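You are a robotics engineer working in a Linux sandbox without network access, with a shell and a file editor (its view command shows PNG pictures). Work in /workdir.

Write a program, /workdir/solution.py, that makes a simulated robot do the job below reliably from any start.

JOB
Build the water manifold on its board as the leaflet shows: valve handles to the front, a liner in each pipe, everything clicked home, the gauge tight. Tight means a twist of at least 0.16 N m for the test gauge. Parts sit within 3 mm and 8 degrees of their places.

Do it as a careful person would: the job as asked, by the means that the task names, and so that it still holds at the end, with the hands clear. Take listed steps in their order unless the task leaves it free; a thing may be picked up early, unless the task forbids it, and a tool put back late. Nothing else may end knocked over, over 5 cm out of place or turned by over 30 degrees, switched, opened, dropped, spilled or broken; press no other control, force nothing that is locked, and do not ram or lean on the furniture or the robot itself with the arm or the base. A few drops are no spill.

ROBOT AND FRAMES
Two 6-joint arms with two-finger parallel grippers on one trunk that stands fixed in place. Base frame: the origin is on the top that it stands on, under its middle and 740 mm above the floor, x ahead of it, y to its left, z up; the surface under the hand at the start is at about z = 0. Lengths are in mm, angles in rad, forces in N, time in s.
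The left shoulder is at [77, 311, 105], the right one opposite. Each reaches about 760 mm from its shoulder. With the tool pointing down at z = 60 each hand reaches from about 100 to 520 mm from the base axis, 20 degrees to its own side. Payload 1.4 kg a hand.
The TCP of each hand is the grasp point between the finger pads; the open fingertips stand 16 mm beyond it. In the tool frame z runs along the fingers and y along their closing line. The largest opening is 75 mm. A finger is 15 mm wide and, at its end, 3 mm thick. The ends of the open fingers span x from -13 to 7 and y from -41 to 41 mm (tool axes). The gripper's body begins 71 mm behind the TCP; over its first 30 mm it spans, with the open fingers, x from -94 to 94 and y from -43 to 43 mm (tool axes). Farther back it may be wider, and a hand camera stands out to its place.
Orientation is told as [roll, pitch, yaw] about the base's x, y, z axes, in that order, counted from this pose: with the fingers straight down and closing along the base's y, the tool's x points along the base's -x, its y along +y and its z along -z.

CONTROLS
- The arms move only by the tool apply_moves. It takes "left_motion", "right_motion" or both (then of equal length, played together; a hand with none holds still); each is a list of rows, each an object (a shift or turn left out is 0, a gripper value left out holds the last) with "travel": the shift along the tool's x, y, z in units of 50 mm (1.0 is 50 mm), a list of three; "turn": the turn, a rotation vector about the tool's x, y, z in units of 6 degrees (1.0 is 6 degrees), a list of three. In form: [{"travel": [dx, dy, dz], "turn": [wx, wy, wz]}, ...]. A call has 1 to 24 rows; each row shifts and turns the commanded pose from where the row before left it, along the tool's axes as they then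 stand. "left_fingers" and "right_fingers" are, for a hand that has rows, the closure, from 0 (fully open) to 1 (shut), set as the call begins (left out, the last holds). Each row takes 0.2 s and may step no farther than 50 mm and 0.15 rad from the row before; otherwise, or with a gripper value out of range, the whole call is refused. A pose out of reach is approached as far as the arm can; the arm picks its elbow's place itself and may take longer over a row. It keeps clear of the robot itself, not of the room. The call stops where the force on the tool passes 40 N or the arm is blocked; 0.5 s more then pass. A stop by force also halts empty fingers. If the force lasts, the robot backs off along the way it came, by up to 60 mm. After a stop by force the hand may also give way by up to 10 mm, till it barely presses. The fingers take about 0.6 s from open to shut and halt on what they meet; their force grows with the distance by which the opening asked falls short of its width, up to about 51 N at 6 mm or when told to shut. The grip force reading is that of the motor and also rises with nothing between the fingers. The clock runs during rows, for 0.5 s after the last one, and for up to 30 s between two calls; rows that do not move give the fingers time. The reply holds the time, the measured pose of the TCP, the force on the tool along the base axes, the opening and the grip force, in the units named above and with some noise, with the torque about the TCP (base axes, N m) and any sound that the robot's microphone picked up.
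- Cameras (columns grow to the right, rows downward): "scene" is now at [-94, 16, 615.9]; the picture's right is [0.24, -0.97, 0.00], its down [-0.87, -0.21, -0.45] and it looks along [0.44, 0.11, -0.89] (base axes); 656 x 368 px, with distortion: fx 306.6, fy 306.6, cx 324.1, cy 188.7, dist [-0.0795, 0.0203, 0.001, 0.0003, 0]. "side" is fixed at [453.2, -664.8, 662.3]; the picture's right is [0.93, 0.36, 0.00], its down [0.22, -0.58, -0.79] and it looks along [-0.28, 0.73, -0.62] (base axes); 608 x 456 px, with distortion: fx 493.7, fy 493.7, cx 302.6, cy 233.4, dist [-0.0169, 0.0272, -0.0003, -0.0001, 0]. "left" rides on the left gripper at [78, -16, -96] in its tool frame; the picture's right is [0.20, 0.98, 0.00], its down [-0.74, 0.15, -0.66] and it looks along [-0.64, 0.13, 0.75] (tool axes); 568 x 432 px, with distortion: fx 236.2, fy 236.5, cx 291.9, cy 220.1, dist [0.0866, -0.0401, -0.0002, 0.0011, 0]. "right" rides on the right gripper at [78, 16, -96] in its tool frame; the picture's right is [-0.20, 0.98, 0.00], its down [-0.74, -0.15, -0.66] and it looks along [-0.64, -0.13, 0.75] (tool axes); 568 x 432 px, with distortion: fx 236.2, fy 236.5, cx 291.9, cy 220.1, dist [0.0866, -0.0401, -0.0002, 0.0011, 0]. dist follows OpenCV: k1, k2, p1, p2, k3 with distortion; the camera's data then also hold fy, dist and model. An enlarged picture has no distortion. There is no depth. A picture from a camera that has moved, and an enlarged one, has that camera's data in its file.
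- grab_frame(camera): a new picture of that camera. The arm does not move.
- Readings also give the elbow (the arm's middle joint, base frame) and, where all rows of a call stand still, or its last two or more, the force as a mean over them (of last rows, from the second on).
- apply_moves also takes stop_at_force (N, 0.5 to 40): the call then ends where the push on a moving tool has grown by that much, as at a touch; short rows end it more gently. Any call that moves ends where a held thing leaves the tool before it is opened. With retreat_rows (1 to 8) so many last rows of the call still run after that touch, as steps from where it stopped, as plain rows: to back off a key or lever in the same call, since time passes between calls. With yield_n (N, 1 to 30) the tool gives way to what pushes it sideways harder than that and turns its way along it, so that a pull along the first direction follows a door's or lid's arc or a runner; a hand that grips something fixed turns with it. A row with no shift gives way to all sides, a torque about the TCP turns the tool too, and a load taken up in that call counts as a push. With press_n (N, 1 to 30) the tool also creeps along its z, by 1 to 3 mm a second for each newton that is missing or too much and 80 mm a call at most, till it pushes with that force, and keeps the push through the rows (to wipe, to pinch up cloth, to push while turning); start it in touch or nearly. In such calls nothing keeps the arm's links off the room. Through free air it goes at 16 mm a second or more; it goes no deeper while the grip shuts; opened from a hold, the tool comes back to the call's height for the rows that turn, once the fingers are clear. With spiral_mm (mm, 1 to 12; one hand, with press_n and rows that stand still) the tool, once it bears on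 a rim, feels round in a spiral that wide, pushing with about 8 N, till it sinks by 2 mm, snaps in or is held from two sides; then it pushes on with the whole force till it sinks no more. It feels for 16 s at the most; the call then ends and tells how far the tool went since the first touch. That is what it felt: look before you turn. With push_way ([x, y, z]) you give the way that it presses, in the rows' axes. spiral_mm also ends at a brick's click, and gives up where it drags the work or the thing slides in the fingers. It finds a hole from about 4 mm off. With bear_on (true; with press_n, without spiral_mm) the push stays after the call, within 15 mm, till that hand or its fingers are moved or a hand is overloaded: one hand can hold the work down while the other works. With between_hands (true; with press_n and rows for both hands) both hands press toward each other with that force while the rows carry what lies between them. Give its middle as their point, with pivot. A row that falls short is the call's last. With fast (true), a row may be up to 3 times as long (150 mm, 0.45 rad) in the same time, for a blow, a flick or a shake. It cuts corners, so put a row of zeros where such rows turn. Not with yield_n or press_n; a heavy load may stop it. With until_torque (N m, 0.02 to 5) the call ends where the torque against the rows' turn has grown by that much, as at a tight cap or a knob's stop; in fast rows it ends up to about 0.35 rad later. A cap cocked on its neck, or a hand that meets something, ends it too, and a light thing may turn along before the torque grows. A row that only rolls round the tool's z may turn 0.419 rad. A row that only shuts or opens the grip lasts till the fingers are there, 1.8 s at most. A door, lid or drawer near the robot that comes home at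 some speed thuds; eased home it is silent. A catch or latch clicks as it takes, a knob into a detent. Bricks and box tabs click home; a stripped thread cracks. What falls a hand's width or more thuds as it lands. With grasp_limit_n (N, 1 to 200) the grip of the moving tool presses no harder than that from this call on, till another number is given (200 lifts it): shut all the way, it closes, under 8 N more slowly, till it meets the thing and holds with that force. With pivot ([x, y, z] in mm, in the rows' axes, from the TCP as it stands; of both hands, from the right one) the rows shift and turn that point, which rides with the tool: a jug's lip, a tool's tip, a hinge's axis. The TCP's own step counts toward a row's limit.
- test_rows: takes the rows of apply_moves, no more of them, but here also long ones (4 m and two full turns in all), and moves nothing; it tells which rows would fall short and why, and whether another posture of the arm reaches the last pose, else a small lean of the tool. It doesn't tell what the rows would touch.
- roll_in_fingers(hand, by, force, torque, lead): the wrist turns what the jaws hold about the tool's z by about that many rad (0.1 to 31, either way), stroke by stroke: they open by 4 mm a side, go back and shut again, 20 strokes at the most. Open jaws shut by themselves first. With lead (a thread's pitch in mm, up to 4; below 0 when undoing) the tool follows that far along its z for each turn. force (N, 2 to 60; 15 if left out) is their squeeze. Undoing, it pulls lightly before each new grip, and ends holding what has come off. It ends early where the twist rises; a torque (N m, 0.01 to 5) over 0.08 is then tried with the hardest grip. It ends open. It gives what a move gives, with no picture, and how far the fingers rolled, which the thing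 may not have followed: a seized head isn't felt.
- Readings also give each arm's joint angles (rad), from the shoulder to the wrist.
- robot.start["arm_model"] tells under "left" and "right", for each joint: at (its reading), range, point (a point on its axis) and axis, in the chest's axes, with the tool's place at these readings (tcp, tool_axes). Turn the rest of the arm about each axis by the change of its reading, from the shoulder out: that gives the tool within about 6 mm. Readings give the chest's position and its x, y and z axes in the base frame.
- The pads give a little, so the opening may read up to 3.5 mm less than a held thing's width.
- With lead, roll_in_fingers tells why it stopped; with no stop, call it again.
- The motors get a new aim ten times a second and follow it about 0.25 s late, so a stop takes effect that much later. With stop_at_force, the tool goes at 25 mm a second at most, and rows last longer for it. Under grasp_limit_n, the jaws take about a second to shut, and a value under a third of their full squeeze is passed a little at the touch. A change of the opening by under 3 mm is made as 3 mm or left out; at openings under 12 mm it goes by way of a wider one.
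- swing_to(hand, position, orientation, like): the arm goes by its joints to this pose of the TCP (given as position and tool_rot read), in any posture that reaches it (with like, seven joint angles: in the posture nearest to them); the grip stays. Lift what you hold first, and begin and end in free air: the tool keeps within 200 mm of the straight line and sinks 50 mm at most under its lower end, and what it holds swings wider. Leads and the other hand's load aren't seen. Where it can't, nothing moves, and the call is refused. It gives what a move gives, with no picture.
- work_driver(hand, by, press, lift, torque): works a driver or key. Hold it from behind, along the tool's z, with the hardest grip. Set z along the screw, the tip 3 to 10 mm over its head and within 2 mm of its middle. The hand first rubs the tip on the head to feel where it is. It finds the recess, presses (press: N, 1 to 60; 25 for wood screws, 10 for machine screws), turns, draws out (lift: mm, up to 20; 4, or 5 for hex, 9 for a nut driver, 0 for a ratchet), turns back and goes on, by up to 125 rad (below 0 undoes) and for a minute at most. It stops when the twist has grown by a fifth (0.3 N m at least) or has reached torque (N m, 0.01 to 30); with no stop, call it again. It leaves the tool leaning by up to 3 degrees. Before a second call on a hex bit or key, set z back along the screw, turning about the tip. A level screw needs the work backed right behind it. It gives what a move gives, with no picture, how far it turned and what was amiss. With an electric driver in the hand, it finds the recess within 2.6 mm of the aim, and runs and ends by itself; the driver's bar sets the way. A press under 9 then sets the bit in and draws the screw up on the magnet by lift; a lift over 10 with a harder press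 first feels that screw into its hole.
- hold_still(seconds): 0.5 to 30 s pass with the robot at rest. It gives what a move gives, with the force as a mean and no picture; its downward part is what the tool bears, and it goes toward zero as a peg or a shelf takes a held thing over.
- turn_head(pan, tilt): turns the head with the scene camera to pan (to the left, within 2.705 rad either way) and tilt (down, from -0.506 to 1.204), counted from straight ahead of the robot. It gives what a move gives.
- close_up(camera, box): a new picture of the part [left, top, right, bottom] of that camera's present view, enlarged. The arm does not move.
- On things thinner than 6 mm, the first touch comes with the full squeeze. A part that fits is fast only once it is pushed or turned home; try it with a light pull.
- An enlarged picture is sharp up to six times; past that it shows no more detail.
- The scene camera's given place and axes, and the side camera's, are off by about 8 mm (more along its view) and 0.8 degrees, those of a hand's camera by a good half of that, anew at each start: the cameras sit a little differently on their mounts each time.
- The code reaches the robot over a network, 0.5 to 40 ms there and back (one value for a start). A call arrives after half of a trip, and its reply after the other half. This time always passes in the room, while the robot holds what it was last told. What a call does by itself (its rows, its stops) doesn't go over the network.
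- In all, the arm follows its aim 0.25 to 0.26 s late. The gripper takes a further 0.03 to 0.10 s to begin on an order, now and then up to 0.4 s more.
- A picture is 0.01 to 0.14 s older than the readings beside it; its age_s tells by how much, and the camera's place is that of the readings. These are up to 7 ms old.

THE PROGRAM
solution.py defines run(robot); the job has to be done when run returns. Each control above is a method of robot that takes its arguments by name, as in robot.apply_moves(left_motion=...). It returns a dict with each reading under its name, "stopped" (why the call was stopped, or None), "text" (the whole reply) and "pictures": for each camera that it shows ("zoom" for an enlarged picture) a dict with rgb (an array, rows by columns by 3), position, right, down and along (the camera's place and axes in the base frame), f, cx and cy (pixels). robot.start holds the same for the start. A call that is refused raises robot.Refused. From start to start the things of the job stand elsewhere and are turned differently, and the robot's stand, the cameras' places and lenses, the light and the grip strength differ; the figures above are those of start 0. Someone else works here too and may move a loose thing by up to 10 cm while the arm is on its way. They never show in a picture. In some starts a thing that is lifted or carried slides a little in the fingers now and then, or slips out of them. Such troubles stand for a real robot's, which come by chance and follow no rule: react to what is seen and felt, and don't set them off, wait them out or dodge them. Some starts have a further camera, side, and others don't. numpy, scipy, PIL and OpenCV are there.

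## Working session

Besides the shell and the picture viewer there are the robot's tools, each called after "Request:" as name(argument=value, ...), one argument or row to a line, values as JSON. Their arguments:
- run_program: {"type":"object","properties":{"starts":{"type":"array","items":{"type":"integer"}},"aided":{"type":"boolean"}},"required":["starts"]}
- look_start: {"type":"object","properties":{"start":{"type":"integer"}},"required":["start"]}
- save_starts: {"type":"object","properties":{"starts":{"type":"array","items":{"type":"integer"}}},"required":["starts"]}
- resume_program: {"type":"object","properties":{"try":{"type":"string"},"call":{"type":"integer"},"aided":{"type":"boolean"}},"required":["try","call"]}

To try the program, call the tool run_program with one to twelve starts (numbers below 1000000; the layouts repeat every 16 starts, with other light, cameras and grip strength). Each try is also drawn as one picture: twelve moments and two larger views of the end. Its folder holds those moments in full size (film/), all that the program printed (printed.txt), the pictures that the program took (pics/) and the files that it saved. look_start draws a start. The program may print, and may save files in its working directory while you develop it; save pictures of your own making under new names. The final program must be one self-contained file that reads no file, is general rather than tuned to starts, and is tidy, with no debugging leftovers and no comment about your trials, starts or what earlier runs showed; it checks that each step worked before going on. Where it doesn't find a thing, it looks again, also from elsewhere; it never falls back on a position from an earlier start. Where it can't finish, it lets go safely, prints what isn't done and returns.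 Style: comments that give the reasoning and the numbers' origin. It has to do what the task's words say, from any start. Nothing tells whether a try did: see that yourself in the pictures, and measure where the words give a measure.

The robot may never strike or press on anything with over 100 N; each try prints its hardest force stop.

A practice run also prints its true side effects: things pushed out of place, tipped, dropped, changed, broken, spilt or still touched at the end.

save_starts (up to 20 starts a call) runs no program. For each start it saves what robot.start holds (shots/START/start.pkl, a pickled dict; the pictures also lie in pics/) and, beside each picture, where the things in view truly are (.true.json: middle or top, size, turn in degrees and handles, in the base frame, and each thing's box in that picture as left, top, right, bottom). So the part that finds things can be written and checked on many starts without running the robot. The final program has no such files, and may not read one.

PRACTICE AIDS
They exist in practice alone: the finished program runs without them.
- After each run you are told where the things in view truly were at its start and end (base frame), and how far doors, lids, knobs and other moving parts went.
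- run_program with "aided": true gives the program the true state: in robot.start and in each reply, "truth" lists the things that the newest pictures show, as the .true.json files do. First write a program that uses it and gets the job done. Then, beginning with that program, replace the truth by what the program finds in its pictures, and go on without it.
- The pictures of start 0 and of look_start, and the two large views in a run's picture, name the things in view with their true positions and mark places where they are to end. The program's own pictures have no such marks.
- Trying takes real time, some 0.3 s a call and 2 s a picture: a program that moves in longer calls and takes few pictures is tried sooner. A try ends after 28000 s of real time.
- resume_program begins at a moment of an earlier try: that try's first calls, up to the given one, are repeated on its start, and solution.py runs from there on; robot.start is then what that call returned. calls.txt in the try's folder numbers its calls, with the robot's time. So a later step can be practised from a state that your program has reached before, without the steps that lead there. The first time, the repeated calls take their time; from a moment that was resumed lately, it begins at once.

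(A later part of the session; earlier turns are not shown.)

View /workdir/tmp_a.png

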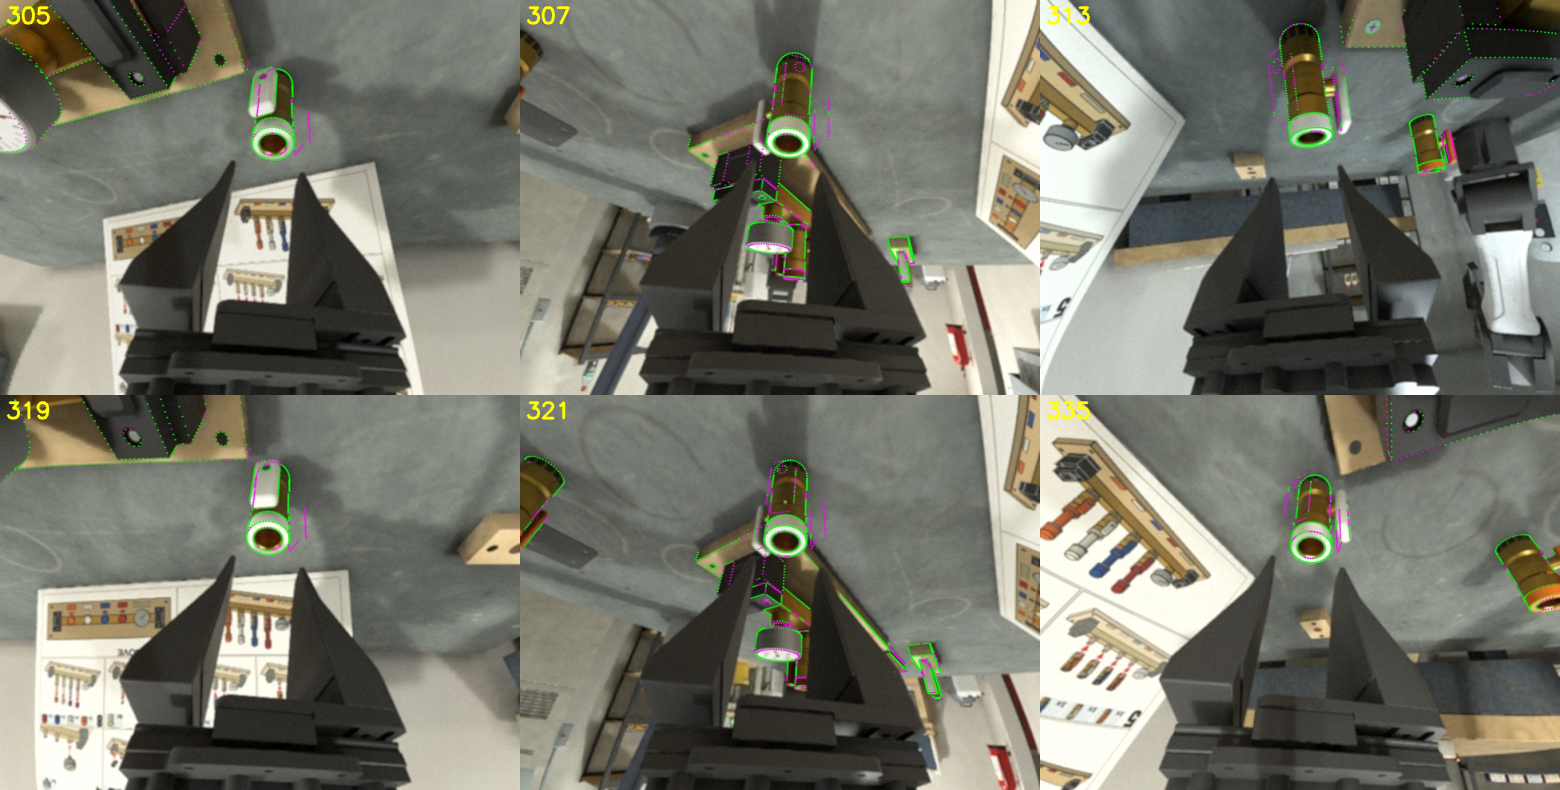

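```bash
cd /workdir; sed -n 1,215p src/d_see.py; cat dev/t65.py; cat dev/lib.py | head -70
```

```text
# ---------------------------------------------------------------------------------------------
# Pictures
# ---------------------------------------------------------------------------------------------

class Lens:
    def __init__(self, picture):
        self.focal = np.array([picture['f'], picture.get('fy', picture['f'])])
        self.centre = np.array([picture['cx'], picture['cy']])
        self.bend = np.array(picture.get('dist', np.zeros(5)), float)
        self.size = np.array(picture['rgb'].shape[1::-1])

    def pixels(self, points):
        """Where points given in the camera's axes show, by OpenCV's lens model."""
        depth = np.maximum(points[..., 2], 5.0)
        a, b = points[..., 0] / depth, points[..., 1] / depth
        k1, k2, p1, p2, k3 = self.bend
        if k1:
            rr = np.minimum(a * a + b * b, 2.6)     # the polynomial folds back beyond the corners
            radial = 1 + rr * (k1 + rr * (k2 + rr * k3))
            a, b = (a * radial + 2 * p1 * a * b + p2 * (rr + 2 * a * a),
                    b * radial + 2 * p2 * a * b + p1 * (rr + 2 * b * b))
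        return np.stack([a, b], -1) * self.focal + self.centre

    def shows(self, points, border=4):
        pixels = self.pixels(points)
        return (points[..., 2] > 20) & np.all((pixels > border) & (pixels < self.size - 1 - border), -1)


class View(Lens):
    """A picture, and the maps that the models are matched against."""
    TURNS = 8   # edge directions told apart

    def __init__(self, camera, picture, table_colour):
        super().__init__(picture)
        self.camera = camera
        self.rgb = cv2.GaussianBlur(picture['rgb'].astype(np.float32), (0, 0), 0.7) / np.float32(table_colour)
        self.maps, self.edges = {}, {}      # of colours and of edges, in whole hundredths to save memory
        self.heeded = 1                     # which pixels count for their colour

    def heeding(self, pixels):
        """This view with colours at these pixels only."""
        view = copy(self)
        view.heeded, view.maps = self.heeded * pixels, {}
        return view

    def changed_since(self, earlier):
        """This view with colours only where it differs by more than noise from an earlier, like picture."""
        change = abs(np.log((self.rgb + 0.2) / (earlier + 0.2))).max(2)
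        return self.heeding(cv2.dilate(np.uint8(cv2.blur(change, (3, 3)) > 0.1), np.ones((3, 3))))

    def look_up(self, maps, layer, pixels):
        """Values of a stack of maps at these pixels; nothing outside the picture."""
        u, v = np.rint(pixels[..., 0]).astype(int), np.rint(pixels[..., 1]).astype(int)
        inside = (u >= 0) & (v >= 0) & (u < self.size[0]) & (v < self.size[1])
        return maps[layer, v * inside, u * inside] * (inside * np.float32(0.01))

    def colour_maps(self, blur):
        """For each colour, how well the pixels fit its ranges."""
        if 'colour' not in self.maps:
            hue, saturation, value = cv2.split(cv2.cvtColor(self.rgb, cv2.COLOR_RGB2HSV))
            hue[hue > 300] -= 360
            maps = {name: np.uint8(100 * self.heeded * within(saturation, saturations, 0.08) * within(value, values, 0.15)
                                   * (within(hue, hues, 4) if hues else 1)) for name, (hues, saturations, values) in COLOURS.items()}
            maps['white'] = np.maximum(maps['white'], maps['steel'] // 6)    # in the shade it is as grey as the table
            self.maps['colour'] = list(maps.values())
        if ('colour', blur) not in self.maps:
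            self.maps['colour', blur] = np.array([cv2.GaussianBlur(m, (0, 0), blur / 2) for m in self.maps['colour']])
        return self.maps['colour', blur]

    def colour_distance(self, colour, pixels):
        """How far these pixels are from a patch of a colour with a sharp outline."""
        if ('distance', colour) not in self.maps:
            there = (self.colour_maps(2)[colour] > 50) & (self.edge_maps(2).max(0) > 30)
            self.maps['distance', colour] = cv2.distanceTransform(np.uint8(~there), cv2.DIST_L2, 3)
        return 100 * self.look_up(self.maps['distance', colour][None], 0, pixels)

    def colour_share(self, colours, pixels, size):
        """How much of these colours there is in squares of about this size round the pixels."""
        size = 2 ** round(np.log2(size))
        if ('share', size) not in self.maps:
            self.maps['share', size] = np.array([cv2.blur(m, (size, size)) for m in self.colour_maps(2)])
        return self.look_up(self.maps['share', size], colours, pixels[:, None]).mean(-1)

    def edge_maps(self, blur):
        """For each direction, the nearness to an edge, less what clutter there gives by chance."""
        if not self.edges:
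            # On this scale an edge is about as strong in a shadow as in the light.
            tone = cv2.GaussianBlur(100 * np.log(self.rgb + np.float32(0.5)), (0, 0), 0.7)
            du, dv = (cv2.Sobel(tone, cv2.CV_32F, *order) for order in ((1, 0), (0, 1)))
            channel = (du * du + dv * dv).argmax(2)[..., None]
            du, dv = (np.take_along_axis(d, channel, 2)[..., 0] for d in (du, dv))
            found = cv2.Canny((8 * du).astype(np.int16), (8 * dv).astype(np.int16), 70, 130, L2gradient=True) > 0
            turn = np.arctan2(dv, du) * self.TURNS / np.pi
            self.edges['found'] = [np.uint8(~found | (abs((turn - i + 4) % self.TURNS - 4) > 0.9)) for i in range(self.TURNS)]
        if blur not in self.edges:
            distances = [cv2.distanceTransform(m, cv2.DIST_L2, 3) for m in self.edges['found']]
            near = [100 * np.exp(-0.5 * (np.minimum(d, 5 * blur) / blur) ** 2) for d in distances]
            self.edges[blur] = np.rint([m - 0.7 * cv2.blur(m, (int(8 * blur) | 1,) * 2) for m in near]).astype(np.int8)
        return self.edges[blur]

    def score(self, pixels, normals, spots, colours, blur):
        """How well edge samples and colour spots lie, for each of a stack of guesses."""
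        blur = 2 ** int(np.clip(round(np.log2(blur)), 0, 4))
        turn = np.rint(np.arctan2(normals[..., 1], normals[..., 0]) * self.TURNS / np.pi).astype(int) % self.TURNS
        total = self.look_up(self.edge_maps(blur), turn, pixels).sum(-1) / max(1, pixels.shape[-2])
        if len(colours):
            total = total + 0.5 * self.look_up(self.colour_maps(blur), colours, spots).mean(-1)
        return total

    def edges_across(self, pixels, normals, reach):
        """Offsets and strengths of the three best edges across each sample, within reach."""
        steps = np.arange(-np.ceil(reach) - 2, np.ceil(reach) + 2.1, 0.5)
        across = pixels[:, None] + steps[:, None] * normals[:, None]
        profile = 0
        for aside in (-1.2, 0, 1.2):
            at = (across + aside * normals[:, None, ::-1] * [1, -1]).astype(np.float32)
            profile = profile + cv2.remap(self.rgb, at, None, cv2.INTER_LINEAR, borderMode=cv2.BORDER_REPLICATE) / 3
        # Plain values place an edge without bias; its strength is taken against the local level.
        slope = length(profile[:, 4:] - profile[:, :-4])
        level = 0.5 + profile.mean((1, 2))[:, None]
        slope *= 100 / level
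        before, here, after = slope[:, :-2], slope[:, 1:-1], slope[:, 2:]
        strength = np.where((here > before) & (here >= after) & (here > 4.5), here, 0)
        offset = steps[3:-3] + 0.25 * (before - after) / np.minimum(before - 2 * here + after, -1e-6)
        best = np.argsort(-strength, axis=1)[:, :3]
        return np.take_along_axis(offset, best, 1), np.take_along_axis(strength, best, 1)


def within(values, limits, soft):
    return np.clip(np.minimum(values - limits[0], limits[1] - values) / soft + 1, 0, 1)


class Samples:
    """What should show of some things in a view, and how it moves with the filter's errors."""

    def __init__(self, world, view, names, state):
        frames = world.frames(state)
        camera, camera_moves = frames[view.camera + ' camera']
        to_camera, eye = inverse(camera), camera[:3, 3]
        points, directions, tags, owners = [], [], [], []
        for i, name in enumerate(names):
            pose = frames[name][0]
            edges, spots = world.things[name].shape.seen_from((inverse(pose) @ camera)[:3, 3])
            points.append(carry(pose, np.vstack([edges[:, :3], spots[:, :3]])))
            directions.append(np.vstack([edges[:, 3:6] @ pose[:3, :3].T, 0 * spots[:, :3]]))
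            tags.append(np.r_[edges[:, 6] + 1000 * i, -1 - spots[:, 3]])
            owners.append(np.full(len(tags[-1]), i))
        points, directions, tags, owners = (np.concatenate(a) for a in (points, directions, tags, owners))
        self.possible = np.bincount(owners[tags >= 0], minlength=len(names))
        keep = np.flatnonzero(view.shows(carry(to_camera, points)))
        for name, shape, pose, grow in world.screens(frames, view.camera):
            other = keep[owners[keep] != (names.index(name) if name in names else -1)]
            hidden = shape.hides((inverse(pose) @ camera)[:3, 3], carry(inverse(pose), points[other]), grow)
            keep = np.setdiff1d(keep, other[hidden])
        points, directions, tags, owners = points[keep], directions[keep], tags[keep].astype(int), owners[keep]

        local = carry(to_camera, points)
        pixels = view.pixels(local)
        slope = np.stack([(view.pixels(local + 0.01 * axis) - pixels) / 0.01 for axis in camera[:3, :3]], -1)
        per_twist = np.concatenate([slope, np.cross(points[:, None], slope)], -1)
        moves = np.zeros((len(points), 2, len(state)))
        for i, name in enumerate(names):
            moves[owners == i] = per_twist[owners == i] @ (frames[name][1] - camera_moves)
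        along = (slope @ directions[..., None])[..., 0]
        scale = view.focal[0] / length(points - eye)
        edge, spot = (tags >= 0) & (length(along) > 0.15 * scale), tags < 0
        self.pixels, self.moves, self.scale = pixels[edge], moves[edge], scale[edge]
        self.normals = unit(along[edge])[:, ::-1] * [-1, 1]
        self.edge, self.owner = tags[edge], owners[edge]
        self.spots, self.spot_moves = pixels[spot], moves[spot]
        self.colours, self.spot_owner = -1 - tags[spot], owners[spot]


# ---------------------------------------------------------------------------------------------
# The world: one Kalman filter over the arms' errors, the cameras' mounts and the things' poses
# ---------------------------------------------------------------------------------------------

class Thing:
    def __init__(self, shape, slot):
        self.shape, self.slot = shape, slot
        self.parent = None          # 'table', a hand or another thing; None while not found
        self.pose = np.eye(4)       # in the parent's frame


class World:
    # An arm's errors: per joint a fixed offset and a bending under the arm's weight (rad per N m),
    # the place of its foot, and per joint a rest that changes as the arm moves.
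    OFFSET = np.array([0.03, 0.03, 0.03, 0.03, 0.03, 0.03])
    BENDING = np.array([0.0, 0.004, 0.007, 0.025, 0.025, 0.02])
    FOOT = np.array([7.0, 7.0, 7.0])
    DRIFT = np.array([0.007, 0.007, 0.007, 0.01, 0.01, 0.01])
    HAND_MOUNT = (4, 2.5, 4, 0.008, 0.008, 0.008)
    HEAD_MOUNT = (8, 8, 12, 0.014, 0.014, 0.014)

    def __init__(self):
        self.state, self.cover = np.zeros(0), np.zeros((0, 0))
        self.things, self.slots = {}, {}
        self.q, self.opening = {}, {}
        self.head = np.eye(4)
        self.random = np.random.default_rng(0)
        self.slots['scene camera'] = self.add_errors(self.HEAD_MOUNT)
        for hand, side in SIDE.items():
            self.slots[hand] = self.add_errors(np.r_[self.OFFSET, self.BENDING, self.FOOT, self.DRIFT])
            self.slots[hand + ' camera'] = self.add_errors(self.HAND_MOUNT)
            for sign in (-1, 1):
                self.things[f'{hand} finger {sign}'] = Thing(finger_shape(sign), None)
        self.body = {hand: [(1, link_shape((-28, 28), 32, (-25, 295))), (2, link_shape((-40, 280), 38, (-10, 95))),
                            (3, link_shape((-35, 100), 38, (-35, 35))), (3, link_shape((42, 106), 32, (30, 100))),
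                            (0, post_shape(52, 140)), (6, palm_shape()), (6, camera_shape(side))]
                     for hand, side in SIDE.items()}
        self.guarded = {hand: guarded_shape(side) for hand, side in SIDE.items()}

    def add_errors(self, spread):
        n = len(self.state)
exec(open('/workdir/dev/lib.py').read())
def vat(run,n):
    d=rundir(run); L=load_log(d)
    class R: start=dict(pickle.load(open('/workdir/shots/0/start.pkl','rb')),pictures={}); Refused=KeyError
    job=Job(R); V=[v for v in load_all(d+'/views.pkl') if v[1]==n and v[0]=='before'][0]; S=V[3]; load_state(job,S)
    r=unpack(L[S['i']][2]); p=r['pictures'].get('zoom') or r['pictures'][V[2]]
    return job,View(V[2],p,job.rig.table_colour[V[2]])
def show(name,leads,k=4):
    return ' | '.join('%.2f %d/%d/%d %s %s t%d'%(l.merit,100*l.match.shown[name],100*l.match.edges[name],100*l.match.colour[name],l.parent[:5],l.place.round().astype(int),lean(l.pose)/DEG) for l in sorted(leads,key=lambda l:-l.merit)[:k])
if __name__=='__main__':
  name='white valve'
  for n,place,r in ((288,(371,342),130),(289,(382,249),24),(291,(381,250),130),(292,(381,250),24),(315,(300,480),130),(316,(300,480),24),(318,(300,480),130),(319,(300,480),24),(341,(360,300),130),(342,(360,300),24)):
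    job,view=vat('041_start29',n); t=time.time(); L=job.finder.fallen(name,[view],around(place,r)); print(n,'%.0fs'%(time.time()-t),show(name,L,3))
import glob,pickle,json,time,sys,os
for _f in sorted(glob.glob('/workdir/src/*.py')): exec(compile(open(_f).read(),_f,'exec'))
np.set_printoptions(precision=3,suppress=True,linewidth=170)
def draw(view,rgb,samples,hit=None,sc=1.6,extra=None):
    m=cv2.resize(np.ascontiguousarray(rgb[:,:,::-1]),None,fx=sc,fy=sc,interpolation=cv2.INTER_CUBIC)
    def dot(p,c,r=14):
        if abs(p).max()<5000: cv2.circle(m,tuple(int(a) for a in ((p+.5)*sc-.5)*16),r,c,-1,cv2.LINE_AA,4)
    if samples is not None:
        for i,p in enumerate(samples.pixels): dot(p,(0,255,0) if hit is None or hit[i] else (255,0,255))
    if extra is not None:
        for p in extra: dot(p,(255,255,0))
    return m
def head_pose(pic):
    A=np.array([pic['right'],pic['down'],pic['along']],float); u,_,v=np.linalg.svd(A); T=shift(*pic['position']); T[:3,:3]=(u@v).T; return T
def truth(s):
    T={}
    for f in sorted(glob.glob(f'/workdir/shots/{s}/pics/*.true.json')):
        for t in json.load(open(f))['things']: T[(t['name'],tuple(t['centre']))]=t
    return list(T.values())
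def mont(ims,cols,name,w=None):
    w=w or ims[0].shape[1]; ims=[cv2.resize(m,(w,int(w*m.shape[0]/m.shape[1])),interpolation=cv2.INTER_AREA) for m in ims]; rows=[]
    for i in range(0,len(ims),cols):
        r=ims[i:i+cols]; H=max(m.shape[0] for m in r)
        rows.append(np.hstack([np.pad(m,((0,H-m.shape[0]),(0,0),(0,0))) for m in r]+[np.zeros((H,w,3),np.uint8)]*(cols-len(r))))
    cv2.imwrite(name,np.vstack(rows))
def load_log(d):
    L=[]
    with open(os.path.join(d,'log.pkl'),'rb') as f:
        while True:
            try: L.append(pickle.load(f))
            except EOFError: return L
def unpack(r):
    r=dict(r)
    if r.get('pictures'): r['pictures']={c:dict(p,rgb=cv2.imdecode(p['rgb'],1)) for c,p in r['pictures'].items()}
    return r
class Replay:
    Refused=Exception
    def __init__(s,d): s.L=load_log(d); s.start=unpack(s.L[0][2]); s.i=0
    def __getattr__(s,name):
        def f(**k):
            j=s.i+1
            while j<len(s.L) and s.L[j][0]!=name and name!='apply_moves': j+=1
            if j<len(s.L) and s.L[j][0]==name: s.i=j
            return unpack(s.L[s.i][2])
        return f
_V=View
class View(_V):
    def __init__(s,c,p,t): _V.__init__(s,c,p,t); s.table=t; s.raw=p['rgb']
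def rundir(n): return f'/workdir/runs/{n}' if os.path.isdir(f'/workdir/runs/{n}') else sorted(glob.glob(f'/workdir/runs/{n}*'))[0]
def load_state(job,S):
    w,r=job.world,job.rig
    w.state,w.q,w.opening,w.head=S['state'].copy(),dict(S['q']),dict(S['opening']),S['head']
    if S['cover'] is not None: w.cover=S['cover'].astype(float)
    for n,(p,T) in S['things'].items(): w.things[n].parent,w.things[n].pose,w.things[n].slot=p,T,S.get('slots',{}).get(n,w.things[n].slot)
    if 'astray' in S: job.finder.astray,job.finder.stands,job.finder.empty,job.origin=S['astray']; job.finder.empty={k:[p for p in v if len(p)==3] for k,v in job.finder.empty.items()}
    r.aim,r.sag,r.weight,r.table_colour,job.hand=dict(S['aim']),dict(S['sag']),dict(S['weight']),S['table'],S['hand']
def load_all(f):
    L=[]
    with open(f,'rb') as f:
        while True:
            try: L.append(pickle.load(f))
            except EOFError: return L
def job_at(run,n):
    d=rundir(run); L=load_log(d)
    class R: start=dict(unpack(L[0][2]),pictures={}); Refused=KeyError
    job=Job(R); S=pickle.load(open(f'{d}/state_{n:03d}.pkl','rb')); load_state(job,S); return job,S,L
def table(c):
    for p,row in zip(PITCHES,c):
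        if np.isfinite(row).any(): print('%4d'%p,' '.join('%3.1f'%min(v,9.9) if np.isfinite(v) else ' . ' for v in row))
def view_at(run,n,first=0,tag='before'):
```

```bash
cd /workdir; sed -n 215,500p src/d_see.py; grep -n "COLOURS" -A16 src/b_models.py | head -60; grep -n "def valve_shape" -A22 src/b_models.py
```

```text
        n = len(self.state)
        self.state = np.r_[self.state, np.zeros(len(spread))]
        self.cover = np.pad(self.cover, (0, len(spread)))
        self.cover[n:, n:] = np.diag(np.square(spread))
        return slice(n, len(self.state))

    def add(self, name, shape):
        self.things[name] = Thing(shape, self.add_errors(np.zeros(6)))

    def put(self, name, parent, pose, spread):
        """Sets a thing anew, with the doubt along and about its own axes; on the table, the table's axes."""
        thing = self.things[name]
        thing.parent, thing.pose = parent, pose
        self.state[thing.slot] = self.cover[thing.slot] = self.cover[:, thing.slot] = 0
        level = inverse(pose) @ shift(*thing.shape.middle(pose))
        self.doubt(thing.slot, spread, level if parent == 'table' else np.eye(4))

    def doubt(self, slot, spread, axes=np.eye(4)):
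        moves = twist_map(axes) * spread
        self.cover[slot, slot] += moves @ moves.T

    def age(self):
        """Picture after picture repeats the models' errors, so the filter must not grow ever surer."""
        for name, thing in self.things.items():
            if thing.slot and name != 'board':
                self.doubt(thing.slot, (0.3, 0.3, 0, 0, 0, 0.002) if thing.parent == 'table' else (0.05, 0.05, 0.05, 0, 0, 0))

    def note(self, reply):
        """Takes in the arms' readings. The drift is forgotten over about half a radian of travel."""
        for hand in SIDE:
            q = read_posture(reply, hand)
            travel = length(q - self.q.get(hand, q))
            if hand not in self.q or self.has_moved(hand, q):
                self.q[hand] = q
                keep, drift = np.exp(-travel / 0.5), slice(self.slots[hand].stop - 6, self.slots[hand].stop)
                self.state[drift] *= keep
                self.cover[drift] *= keep
                self.cover[:, drift] *= keep
                self.doubt(drift, self.DRIFT * np.sqrt(1 - keep ** 2))
            self.opening[hand] = reply[hand + '_gripper_width']
            for sign in (-1, 1):
                finger = self.things[f'{hand} finger {sign}']
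                finger.parent, finger.pose = hand, shift(y=sign * self.opening[hand] / 2)

    def has_moved(self, hand, q):
        """Whether a reading differs from the last by more than its last digits."""
        step = as_six(inverse(tool_pose(hand, self.q[hand])) @ tool_pose(hand, q))
        return length(step[:3]) > 0.25 or length(step[3:]) > 0.003

    def error_map(self, hand, q):
        """True less read joint angles, per unit of each of the arm's errors."""
        moves = jacobian(hand, q, tool_pose(hand, q)[..., :3, 3]) * np.repeat([1, 300], 3)[:, None]
        back = np.swapaxes(moves, -1, -2)
        # The damping keeps the foot's share finite where the arm is stretched out.
        foot = back @ np.linalg.inv(moves @ back + 15 ** 2 * np.eye(6))[..., :3]
        each = np.eye(6) + 0 * moves
        return np.concatenate([each, each * weight_torques(hand, q)[..., None], foot, each], -1)

    def true_posture(self, hand, q=None):
        q = self.q[hand] if q is None else q
        return q + self.error_map(hand, q) @ self.state[self.slots[hand]]

    def read_for(self, hand, true):
        """The reading at which the arm truly has this posture."""
        q = true
        for _ in range(2):
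            q = q + true - self.true_posture(hand, q)
        return q

    def frames(self, state=None):
        """For each hand, camera and found thing: its pose, and its twist per unit of each error."""
        state = self.state if state is None else state
        frames = {'table': (np.eye(4), np.zeros((6, len(state))))}

        def hang(name, parent, pose, slot):
            pose, moves = frames[parent][0] @ pose, frames[parent][1].copy()
            if slot:
                pose = pose @ nudge(state[slot])
                moves[:, slot] += twist_map(pose)
            frames[name] = pose, moves

        hang('scene camera', 'table', self.head, self.slots['scene camera'])
        for hand, side in SIDE.items():
            errors = self.error_map(hand, self.q[hand])
            q = self.q[hand] + errors @ state[self.slots[hand]]
            frames[hand] = tool_pose(hand, q), np.zeros((6, len(state)))
            frames[hand][1][:, self.slots[hand]] = jacobian(hand, q) @ errors
            mount = shift(78, 16.3 * side, -96.3) @ spin(2, 0.2044 * side) @ spin(1, -0.7152) @ spin(2, np.pi / 2)
            hang(hand + ' camera', hand, mount, self.slots[hand + ' camera'])
        waiting = [name for name, thing in self.things.items() if thing.parent]
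        for name in waiting:
            thing = self.things[name]
            if thing.parent in frames:
                hang(name, thing.parent, thing.pose, thing.slot)
            elif thing.parent in waiting:
                waiting.append(name)
        return frames

    def pose(self, name):
        return self.frames()[name][0]

    def middle(self, name):
        return self.things[name].shape.middle(self.pose(name))

    def screens(self, frames, camera=None):
        """All that may hide something from a camera: name, shape, pose and a margin for its outline."""
        for name, thing in self.things.items():
            if name in frames:
                yield name, thing.shape, frames[name][0], -0.15 if thing.slot else 0.7
        for hand in SIDE:
            poses = links(hand, self.true_posture(hand))
            for link, shape in self.body[hand][:-1 if hand == camera else None]:
                yield hand, shape, poses[link], 2.0

    def without(self, view, names):
        """The view with no colours where these things or arms show."""
        frames, free = self.frames(), np.ones(view.size[::-1], np.uint8)
        for name, shape, pose, _ in self.screens(frames, view.camera):
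            for solid in shape.solids if name in names else ():
                points = carry(inverse(frames[view.camera + ' camera'][0]) @ pose, solid.skin(25))
                if np.any(points[:, 2] > 20):
                    cv2.fillConvexPoly(free, cv2.convexHull(np.int32(view.pixels(points[points[:, 2] > 20]))), 0)
        return view.heeding(free) if names else view

    def root(self):
        """A matrix whose columns are independent errors of one standard deviation each."""
        scale = np.sqrt(np.maximum(np.diag(self.cover), 1e-18))
        values, vectors = np.linalg.eigh(self.cover / np.outer(scale, scale))
        keep = values > 1e-9
        return scale[:, None] * vectors[:, keep] * np.sqrt(values[keep])

    def rough_fit(self, view, samples, root):
        """Searches the errors that move the picture most, by breeding the best guesses."""
        few = self.random.permutation(len(samples.pixels))[:160]
        some = self.random.permutation(len(samples.spots))[:70]
        moves, spot_moves = samples.moves[few] @ root, samples.spot_moves[some] @ root
        values, vectors = np.linalg.eigh(np.tensordot(moves, moves, ((0, 1), (0, 1))) / len(few))
        largest = np.flatnonzero(values > 0.5)[::-1][:8]
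        ways, sway = vectors.T[largest], np.sqrt(values[largest])
        if not len(sway) or sway[0] < 1.5:
            return np.zeros(root.shape[1])
        moves, spot_moves = moves @ ways.T, spot_moves @ ways.T
        blur = np.clip(sway[0] / 3, 2, 12)
        guesses = 1.3 * self.random.normal(size=(2500, len(sway)))
        guesses[0] = 0
        while True:
            score = view.score(samples.pixels[few] + np.tensordot(guesses, moves, (1, 2)), samples.normals[few],
                               samples.spots[some] + np.tensordot(guesses, spot_moves, (1, 2)), samples.colours[some], blur)
            best = guesses[np.argsort(0.004 * np.sum(guesses ** 2, 1) - score)[:40]]
            if blur < 1.2:
                return best[0] @ ways
            jitter = self.random.normal(size=(600, len(sway))) * np.minimum(0.6, 0.5 * blur / sway)
            guesses = np.vstack([best, np.tile(best, (15, 1)) + jitter])
            blur *= 0.75

    def fit(self, view, names):
        """Matches these things' edges in a view, without changing the filter."""
        root = self.root()
        samples = Samples(self, view, names, self.state)
        if len(samples.pixels) < 10:
            return Match(names)
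        errors = self.rough_fit(view, samples, root)
        for reach in (5, 3.5, 2.5, 2):
            samples = Samples(self, view, names, self.state + root @ errors)
            if len(samples.pixels) < 10:
                return Match(names)
            # Pixel noise plus the models' own error; samples of one edge share the latter.
            noise = np.hypot(0.35, 0.12 * samples.scale)
            shared = np.sqrt(np.maximum(1, np.bincount(samples.edge)[samples.edge] / 2))
            offsets, strengths = view.edges_across(samples.pixels, samples.normals, reach * max(1, noise.mean()))
            rows = np.einsum('ni,nij->nj', samples.normals, samples.moves) @ root
            step = np.zeros(len(errors))
            for width in np.array([1.2, 0.9, 0.7]) * reach:
                misses = (offsets - (rows @ step)[:, None]) / (width * noise[:, None])
                trust = np.minimum(strengths / 12, 1) / (1 + misses ** 2) ** 2
                pick = np.arange(len(trust)), trust.argmax(1)
                weights = trust[pick] / noise ** 2 / shared
                normal = rows.T @ (rows * weights[:, None]) + np.eye(len(errors))
                step = np.linalg.solve(normal, rows.T @ (weights * offsets[pick]) - errors)
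            errors = errors + step
        match = Match(names)
        match.state, match.cover = self.state + root @ errors, root @ np.linalg.solve(normal, root.T)
        match.strain = length(errors)
        misses = offsets[pick] - rows @ step
        hit = (strengths[pick] > 0) & (abs(misses) < 2.2 * noise)
        tint = view.look_up(view.colour_maps(1), samples.colours, samples.spots)
        for i, name in enumerate(names):
            edges, spots = samples.owner == i, samples.spot_owner == i
            match.shown[name] = edges.sum() / max(1, samples.possible[i])
            match.edges[name] = hit[edges].sum() / (edges.sum() + 2)
            match.colour[name] = (tint[spots].sum() + 0.5) / (spots.sum() + 1)
        match.samples, match.hit, match.misses = samples, hit, misses
        return match

    def accept(self, match):
        self.state, self.cover = match.state, match.cover

    def keep(self, name):
        """All that a search for a thing changes."""
        return self.state.copy(), self.cover.copy(), self.things[name].parent, self.things[name].pose

    def restore(self, name, kept):
        self.state, self.cover, self.things[name].parent, self.things[name].pose = kept

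    def observe_height(self, name, point, height):
        """Takes in that this point of a thing lies so high."""
        row = (twist_map(shift(*-point)) @ self.frames()[name][1])[2]
        gain = self.cover @ row / (row @ self.cover @ row + 0.7 ** 2)
        self.state, self.cover = self.state + gain * (height - point[2]), self.cover - np.outer(gain, row @ self.cover)

    def scan(self, view, shape, places, turns, step, count):
        """The best few poses among turns at places `step` apart: by colour first, then by edges too."""
        to_camera = inverse(self.pose(view.camera + ' camera'))
        centre, size = shape.middle(), np.ptp(shape.corners(), axis=0).max()
        middles = carry(to_camera, places + carry(turns, centre[None]).mean(0))
        near = []   # for each of its main colours, the places where that shows
        for colour in np.unique(shape.spots[:, 3]).astype(int):
            spots = shape.spots[shape.spots[:, 3] == colour, :3]
            if len(spots) > 0.2 * len(shape.spots):
                reach = (np.median(length(spots - centre)) + step) * view.focal[0] / middles[:, 2]
                near.append(view.colour_distance(colour, view.pixels(middles)) < reach)
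        keep = np.any(near, 0) & view.shows(middles)
        places, lacking, outlines = places[keep], ~np.all(near, 0)[keep], {}
        poses, scores, top = [np.zeros((0, 4, 4))], [np.zeros(0)], 0
        for batch in np.array_split(turns, min(len(turns), len(turns) * len(places) // 40000 + 1)):
            guesses = (shift(*places.T)[:, None] @ batch).reshape(-1, 4, 4)
            local = to_camera @ guesses
            middles, eyes = carry(local, centre[None])[:, 0], inverse(local)[:, :3, 3]
            # Poses that are seen from about the same side and distance share one outline.
            kinds = np.rint(2.5 * unit(eyes)) @ [1, 8, 64] + 512 * np.rint(np.log2(length(middles)))
            shown = view.shows(middles)
            for kind in np.unique(kinds[shown]):
                group = np.flatnonzero(shown & (kinds == kind))
                if kind not in outlines:
                    outlines[kind] = [self.random.permutation(rows) for rows in shape.seen_from(eyes[group].mean(0))]
                edges, spots = outlines[kind][0][:70], outlines[kind][1][:24]
                if len(spots) < 3:
                    continue
                scale = view.focal[0] / length(middles[group]).mean()
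                blur = max(1, 0.5 * step * scale)
                colours = spots[:, 3].astype(int)
                tint = view.look_up(view.colour_maps(2), colours[:8], view.pixels(carry(local[group], spots[:8, :3])))
                group = group[tint.mean(1) > 0.25]
                for few, least in ((14, 0.25), (70, 0.3)):
                    pixels = view.pixels(carry(local[group], edges[:few, :3]))
                    along = view.pixels(carry(local[group], edges[:few, :3] + 0.1 * edges[:few, 3:6])) - pixels
                    score = view.score(pixels, along[..., ::-1] * [-1, 1],
                                       view.pixels(carry(local[group], spots[:few // 3, :3])), colours[:few // 3], blur)
                    least = max(least, 0.5 * max(top, score.max(initial=0)))
                    group, score = group[score > least], score[score > least]
                top = max(top, score.max(initial=0))
                # A colour that goes on all round the thing, as white does on a lit table, speaks for nothing.
                share = view.colour_share(colours, view.pixels(middles[group]), 2.5 * size * scale)
                poses.append(guesses[group])
                scores.append(score - 0.6 * np.maximum(0, share - 0.25) - 0.2 * lacking[group // len(batch)])
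        poses, scores, found = np.concatenate(poses), np.concatenate(scores), []
        middles = carry(poses, centre[None])[:, 0]
        while len(found) < count and np.any(scores > 0):
            best = scores.argmax()
            found.append((scores[best], poses[best]))
            along_x, _, along_z = np.sum(poses[:, :3, :3] * poses[best, :3, :3], 1).T
            scores[(along_z > 0.75) & (shape.is_round | (along_x > 0.25)) & (length(middles - middles[best]) < 3 * step)] = 0
        return found


class Match:
    """The outcome of a fit: for each thing the shares of it in view, of edges met and of right colour."""

    def __init__(self, names):
        self.shown, self.edges, self.colour = (dict.fromkeys(names, 0.0) for _ in range(3))
        self.state = self.cover = None
        self.strain = 0.0   # how far the fit moved the filter, in standard deviations

    def merit(self, name):
        return self.edges[name] + 0.5 * self.colour[name] + 0.6 * self.shown[name] - 0.02 * self.strain

    def good(self, name):
        """Whether a thing that was searched for is there. Glare may wash out some of its colour."""
        edges, colour = self.edges[name], self.colour[name]
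        return self.shown[name] > 0.25 and (min(edges, colour) > 0.45 or (edges > 0.75 and colour > 0.3))

    def sound(self, name):
        """Whether a thing is where it was expected. In a shadow its edges may make up for its colour."""
        return self.shown[name] > 0.12 and self.edges[name] + 0.5 * min(self.colour[name], 0.55) > 0.72
8:COLOURS = {
9-    'red': ((-14, 9), (0.4, 1.0), (0.5, 9)),
10-    'blue': ((200, 236), (0.3, 1.0), (0.4, 9)),
11-    'white': (None, (0.0, 0.2), (1.15, 9)),
12-    'orange': ((14, 30), (0.55, 1.0), (0.65, 9)),
13-    'brass': ((31, 52), (0.45, 1.0), (0.25, 3.0)),
14-    'copper': ((12, 29), (0.45, 1.0), (0.3, 9)),
15-    'wood': ((22, 60), (0.14, 0.45), (0.8, 9)),
16-    'brown': ((8, 28), (0.35, 0.7), (0.35, 1.5)),
17-    'cream': ((25, 65), (0.12, 0.45), (0.55, 9)),
18-    'black': (None, (0.0, 0.3), (0.0, 0.75)),
19-    'steel': (None, (0.0, 0.3), (0.2, 1.2)),
20-}
21-OUTLETS = ('red', 'blue', 'white', 'orange')    # from the gauge's end, as on the leaflet
22-STUB_Y = dict(zip(OUTLETS, (52.0, -4.0, -60.0, -116.0)))
23-PORT_Y, PORT_TOP, STUB_TOP = 112.0, 38.9, 51.0
24-PIN_X, PIN_Y, PIN_TOP = 22.0, 163.0, 67.5
103:def valve_shape(colour):
104-    """Its handle points along -x."""
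105-    shape = Shape(1.8, True)
106-    shape.tube(12.9, (0, 17))
107-    shape.tube(12.3, (17, 43))
108-    shape.tube(12.9, (43, 57.2), 'brass')
109-    shape.tube(13.3, (57.2, 66), colour)
110-    for radius, z in ((9.2, 0), (12.9, 0.3), (13.3, 57.2), (13.3, 66), (9.2, 66)):
111-        shape.ring(radius, z)
112-    shape.paint('brass', 11 * circle(8))
113-    shape.paint(colour, 11.2 * circle(10) + [0, 0, 66])
114-    # The handle is a plate with round edges.
115-    faces = HANDLE_X - 3.05, HANDLE_X + 3.05
116-    shape.box(faces, (-4.8, 4.8), (24, 60))
117-    for y in (-4.8, 4.8):
118-        shape.tube(3.05, (24, 60), at=(HANDLE_X, y))
119-    # Its ends and its screw, as they show from above, tell how far a held valve has swivelled.
120-    for x, z in ((-19.1, 62.0), (-24.6, 22.4)):
121-        shape.lines((x, -6.5, z), (x, 6.5, z))
122-    screw = circle(10)[:, [2, 0, 1]]
123-    shape.edge(screw * [0, 2.85, 3.9] + [faces[0], 0, 31.2], np.cross([1, 0, 0], screw))
124-    for x in faces:
125-        shape.patch(colour, (x, x), (-6, 6), (34, 60), (1, 3, 4))
```

```bash
cd /workdir; ls runs/051_start153/*.pkl | tr '\n' ' '; cat dev/x4.py; cat dev/harness.py | head -120; ls runs/051_start153/pics | grep -c png; ls runs/051_start153/pics | grep "^30[0-9]\|^31[0-9]"
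```

```text
runs/051_start153/first.pkl runs/051_start153/log.pkl runs/051_start153/state_016.pkl runs/051_start153/state_026.pkl runs/051_start153/state_051.pkl runs/051_start153/state_063.pkl runs/051_start153/state_087.pkl runs/051_start153/state_096.pkl runs/051_start153/state_1020.pkl runs/051_start153/state_1045.pkl runs/051_start153/state_122.pkl runs/051_start153/state_145.pkl runs/051_start153/state_157.pkl runs/051_start153/state_230.pkl runs/051_start153/state_239.pkl runs/051_start153/state_264.pkl runs/051_start153/state_273.pkl runs/051_start153/state_303.pkl runs/051_start153/state_337.pkl runs/051_start153/state_363.pkl runs/051_start153/state_397.pkl runs/051_start153/state_435.pkl runs/051_start153/state_448.pkl runs/051_start153/state_475.pkl runs/051_start153/state_498.pkl runs/051_start153/state_538.pkl runs/051_start153/state_574.pkl runs/051_start153/state_587.pkl runs/051_start153/state_608.pkl runs/051_start153/state_617.pkl runs/051_start153/state_644.pkl runs/051_start153/state_653.pkl runs/051_start153/state_675.pkl runs/051_start153/state_684.pkl runs/051_start153/state_708.pkl runs/051_start153/state_717.pkl runs/051_start153/state_741.pkl runs/051_start153/state_750.pkl runs/051_start153/state_766.pkl runs/051_start153/state_779.pkl runs/051_start153/state_807.pkl runs/051_start153/state_816.pkl runs/051_start153/state_834.pkl runs/051_start153/state_844.pkl runs/051_start153/state_862.pkl runs/051_start153/state_871.pkl runs/051_start153/state_884.pkl runs/051_start153/state_915.pkl runs/051_start153/state_924.pkl runs/051_start153/state_949.pkl runs/051_start153/state_958.pkl runs/051_start153/state_984.pkl runs/051_start153/state_998.pkl runs/051_start153/views.pkl def off(name):
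    o=_JOB.offset(name); return 'off %s'%((o*[1,1,1,1e3,1e3,1e3]).round(1))
def wrapm(cls,m,after):
    f=getattr(cls,m)
    def g(s,*a,**k):
        r=f(s,*a,**k); after(r,*a); return r
    setattr(cls,m,g)
def print(*a): pr('PRINT',*a)
def hold(name):
    return 'hold %s'%((as_six(_JOB.move.grasp@_JOB.held(name))*[1,1,1,1/DEG,1/DEG,1/DEG]).round(1))
wrapm(Job,'take',lambda r,name,*a:(pr('picked',name,'width',_JOB.world.opening[_JOB.hand],hold(name)),checkpoint(name+' picked',name=name)))
wrapm(Job,'sight',lambda r,name,*c:pr('sight',off(name),hold(name),true_of(name)))
wrapm(Finder,'cross_check',lambda r,name:pr('cross',off(name),true_of(name),true_of(_JOB.move.parent)))
wrapm(Job,'lower',lambda r,name:pr('lowered',off(name)))
wrapm(Planner,'aim',lambda r,name,m,t:(r is None or r.share<1 or not np.allclose(r.seat,m.seat)) and pr('aim',r and (r.parent,r.share,round(heading(inverse(m.seat)@r.seat)/DEG))))
wrapm(Job,'check',lambda r,name:pr('HOME' if r else 'NOT HOME',name,off(name) if _JOB.finder.known(name) else '',true_of(name)))
wrapm(Job,'fit',lambda r,name,*a:checkpoint(name+' done',name=name,done=1) if r else pr('POSTPONED',name))
wrapm(Job,'back_off',lambda r,name:checkpoint(name+' backed off',name=name))
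wrapm(Finder,'survey',lambda r:(save_first(_JOB),checkpoint('survey')))
_play=Rig.play; _PRESS=[0]
def _pl(s,hand,*a,**k):
    r=_play(s,hand,*a,**k)
    if _PRESS[0]: pr('  push',s.reply[hand+'_force'],s.reply[hand+'_wrist_torque'],(s.world.pose(hand)[:3,3]-_PRESS[0][0][:3,3]).round(1))
    return r
Rig.play=_pl; _press=Rig.press
def _pr(s,hand,pose,n):
    _PRESS[0]=(pose,) if PUSHLOG else 0
    try: r=_press(s,hand,pose,n)
    finally: _PRESS[0]=0
    pr('pressed',s.snaps-n); return r
Rig.press=_pr
_tinit=Trouble.__init__
VERB=0; ALLDONE=0; LAST=20; PUSHLOG=1; HOOK=None
wrapm(Job,'push_home',lambda r,name:pr('pushed home',name))
wrapm(Finder,'look_again',lambda r,name:pr('looked again',name,_JOB.finder.known(name) and (_JOB.world.things[name].parent,_JOB.world.middle(name).round(),'tilt %d'%(lean(_JOB.world.pose(name))/DEG),'cpu %d'%time.process_time(),true_of(name))))
wrapm(Finder,'inspect',lambda r,v,name,p:pr('inspected',name,r and (_JOB.world.things[name].parent,_JOB.world.middle(name).round(),'tilt %d'%(lean(_JOB.world.pose(name))/DEG)),'cpu %d'%time.process_time()))
_run=run; _steps=steps; _Job=Job
def run(robot):
    global Job, steps
    job,S=start_job(robot); todo=list(_steps())[:LAST]
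    if S:
        job.finder.survey=lambda:None
        if 'name' in S:
            k=[t[0] for t in _steps()].index(S['name']); job.done=[t[0] for t in todo[:k] if kind_of(t[0])!=kind_of(S['name']) or t[0] in job.done or ALLDONE]+[S['name']]*('done' in S)
            todo=sorted([t for t in todo if t[0] not in job.done],key=lambda t:t[0]!=S['name'])
    steps=lambda:todo; Job=lambda robot:job
    try:
        if HOOK: HOOK(job)
        _run(robot)
    except Exception: pr(traceback.format_exc())
    pr('END cpu %.0f'%time.process_time())


# ==== DEV HARNESS ====
import pickle, time, traceback, os
np.set_printoptions(precision=2, suppress=True, linewidth=170)
_OUT = open('out.txt', 'w'); _T0 = time.time(); _TAP = None; _JOB = None; RESUME = None; VERB = 1
import builtins
def pr(*a): builtins.print('%3d %4.0f' % (_TAP.n, _TAP.t), *a, file=_OUT, flush=True)
_USUAL = ('stops so far', 'hardest press', 'left joints allow', 'right joints allow', 't:', 'left_', 'right_', 'chest', 'head pan')
class Tap:
    def __init__(s, robot):
        global _TAP; _TAP = s
        s.r, s.start, s.Refused = robot, robot.start, robot.Refused; s.n = s.n0 = 0; s.t = 0; s.truth = {}; s.keep('start', {}, robot.start)
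    def keep(s, name, k, r):
        r = dict(r); s.t = r.get('t', s.t)
        for t in r.get('truth') or []: s.truth.setdefault(t['name'], {})[s.n] = s.truth.get(t['name'], {}).get(s.n, []) + [t]
        if r.get('pictures'):
            r['pictures'] = {c: dict(p, rgb=cv2.imencode('.png', p['rgb'])[1]) for c, p in r['pictures'].items() if c != 'side'}
        with open('log.pkl', 'ab') as f: pickle.dump((name, k, r), f)
    def __getattr__(s, name):
        if name.startswith('__'): raise AttributeError(name)
        def f(**k):
            r = getattr(s.r, name)(**k); s.n += 1; s.keep(name, k, r)
            odd = [l for l in r['text'].split('\n') if l and not l.startswith(_USUAL)]
            if odd and name not in ('grab_frame', 'close_up'): pr('>>', name, ' | '.join(odd)[:500])
            return r
        return f
_TRUE = {'bar': 'brass manifold bar', 'clamp': 'saddle clamp', 'gauge': 'test gauge', 'liner': 'pipe liner'}
def true_of(name):
    k = kind_of(name); c = name.split()[0]
    if name == 'gauge2':
        n = max(_TAP.truth['test gauge']); t = _TAP.truth['test gauge'][n][0]; return 'true@%d %s yaw %s tilt %s z %s' % (n, t['centre'], t['yaw'], t['tilt'], t['foot_top_z'])
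    key = _TRUE.get(k) or {'valve': c + ' ball valve', 'pipe': c + ' pipe length'}.get(k)
    if key not in _TAP.truth or not _JOB.finder.known(name): return ''
    n = max(_TAP.truth[key]); mid = carry(_JOB.world.pose(name), _JOB.world.things[name].shape.middle()[None])[0]
    t = min(_TAP.truth[key][n], key=lambda t: length(mid - t['centre']))
    return 'true@%d %s yaw %s tilt %s z %s est %s' % (n, t['centre'], t['yaw'], t['tilt'], t['foot_top_z'], mid.round(1))
def dump_state(job):
    w, r = job.world, job.rig
    return dict(state=w.state.copy(), cover=w.cover.copy(), things={n: (t.parent, t.pose) for n, t in w.things.items()}, slots={n: t.slot for n, t in w.things.items()}, q=dict(w.q), opening=dict(w.opening), head=w.head,
                aim=dict(r.aim), sag={h: v.copy() for h, v in r.sag.items()}, weight=dict(r.weight), table=r.table_colour, lenses={c:dict(vars(l)) for c,l in r.lenses.items()}, hand=job.hand, n=_TAP.n, i=_TAP.n - _TAP.n0)
def load_state(job, S):
    w, r = job.world, job.rig
    w.state, w.cover, w.q, w.opening, w.head = S['state'].copy(), S['cover'].copy(), dict(S['q']), dict(S['opening']), S['head']
    for n, (p, T) in S['things'].items(): w.things[n].parent, w.things[n].pose, w.things[n].slot = p, T, S['slots'][n]
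    if RESUME and os.path.exists(os.path.dirname(RESUME)+'/first.pkl'): job.finder.boxes, job.finder.first_seen = pickle.load(open(os.path.dirname(RESUME)+'/first.pkl','rb')); save_first(job)
    if 'astray' in S: job.finder.astray, job.finder.stands, job.finder.empty, job.origin = S['astray']; job.finder.empty={k:[p for p in v if len(p)==3] for k,v in job.finder.empty.items()}
    r.aim, r.sag, r.weight, r.table_colour, job.hand = dict(S['aim']), dict(S['sag']), dict(S['weight']), S['table'], S['hand']
    for c,p in pickle.load(open('/workdir/shots/0/start.pkl','rb'))['pictures'].items():
        r.lenses[c]=Lens(p)
        if c in S.get('lenses',{}): vars(r.lenses[c]).update(S['lenses'][c])
    if S.get('move'): m=list(S['move']); job.move=Move(*(m if len(m)>=7 else m[:3]+[GRIPS[kind_of(S['name'])].width]+m[3:]))
    job.done=list(S.get('done_list',())); job.fast=set(S.get('fast',())); r.stopped=set(S.get('stopped',()))
def save_first(job): pickle.dump((job.finder.boxes, job.finder.first_seen), open('first.pkl','wb'))
def checkpoint(tag, **more):
    pickle.dump(dict(dump_state(_JOB), move=_JOB.move and tuple(_JOB.move), fast=set(_JOB.fast), done_list=list(_JOB.done), stopped=set(_JOB.rig.stopped), astray=(_JOB.finder.astray,_JOB.finder.stands,_JOB.finder.empty,_JOB.origin), **more), open('state_%03d.pkl' % _TAP.n, 'wb')); pr('== checkpoint', tag)
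def start_job(robot):
    global _JOB
    tap = Tap(robot)
    if RESUME: tap.start = dict(robot.start, pictures={})
    _JOB = Job(tap); S = None
    if RESUME: S = pickle.load(open(RESUME, 'rb')); load_state(_JOB, S); tap.n = tap.n0 = S['n']
    return _JOB, S
_vinit = View.__init__
def _vi(s, camera, picture, table):
    _vinit(s, camera, picture, table); s.raw = picture['rgb']; s.n = _TAP.n; s.over = None
    if _JOB.hand:
        with open('views.pkl', 'ab') as f: pickle.dump(('before', s.n, camera, small(dump_state(_JOB))), f)
def small(S): return dict(S, cover=S['cover'].astype(np.float32))
View.__init__ = _vi
_fit = World.fit
def _f(s, view, names):
    m = _fit(s, view, names); m.view = view
    if view.camera != 'scene' or VERB > 1 or _JOB.hand:
        pr('   fit', view.camera, 'strain %.1f' % m.strain, '; '.join('%s %d/%d/%d' % (n, 100 * m.shown[n], 100 * m.edges[n], 100 * m.colour[n]) for n in names if m.shown[n] > .05))
    return m
World.fit = _f
_acc = World.accept
def _a(s, m):
    _acc(s, m); v = m.view; sc = 1.6
    if v.over is None: v.over = cv2.resize(np.ascontiguousarray(v.raw[:, :, ::-1]), None, fx=sc, fy=sc, interpolation=cv2.INTER_CUBIC)
    for p, h in zip(m.samples.pixels, m.hit): cv2.circle(v.over, tuple(int(a) for a in ((p + .5) * sc - .5) * 16), 13, (0, 255, 0) if h else (255, 0, 255), -1, cv2.LINE_AA, 4)
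    cv2.imwrite('fit_%03d.jpg' % v.n, v.over)
    if _JOB.hand:
        with open('views.pkl', 'ab') as f: pickle.dump(('after', v.n, v.camera, dict(dump_state(_JOB), cover=None, names=[n for n in m.edges if m.sound(n)])), f)
World.accept = _a
_steer = Rig.steer
def _s(s, hand, pose, *a, **k):
    r = _steer(s, hand, pose, *a, **k); T = s.world.pose(hand)
    if VERB: pr('   steer', hand[0], pose[:3, 3].round(0), 'miss', (T[:3, 3] - pose[:3, 3]).round(1), (as_six(T @ inverse(pose))[3:] * 1e3).round(0), 'sag', (s.sag[hand] * 1e3).round(0), 'F', s.reply[hand + '_force'], a[1:] or '', k or '')
    return r
Rig.steer = _s
_plan = Planner.plan
def _p(s, name, *a):
    m = _plan(s, name, *a); pr('plan', name, m.hand, '%.2f' % m.cost, 'pitch', round(180 - lean(m.grasp) / DEG), m.parent, true_of(name)); return m
Planner.plan = _p
209
303_left.json
303_left.png
305_left.json
305_left.png
312_left.json
312_left.png
315_left.json
315_left.png
317_left.json
317_left.png
```

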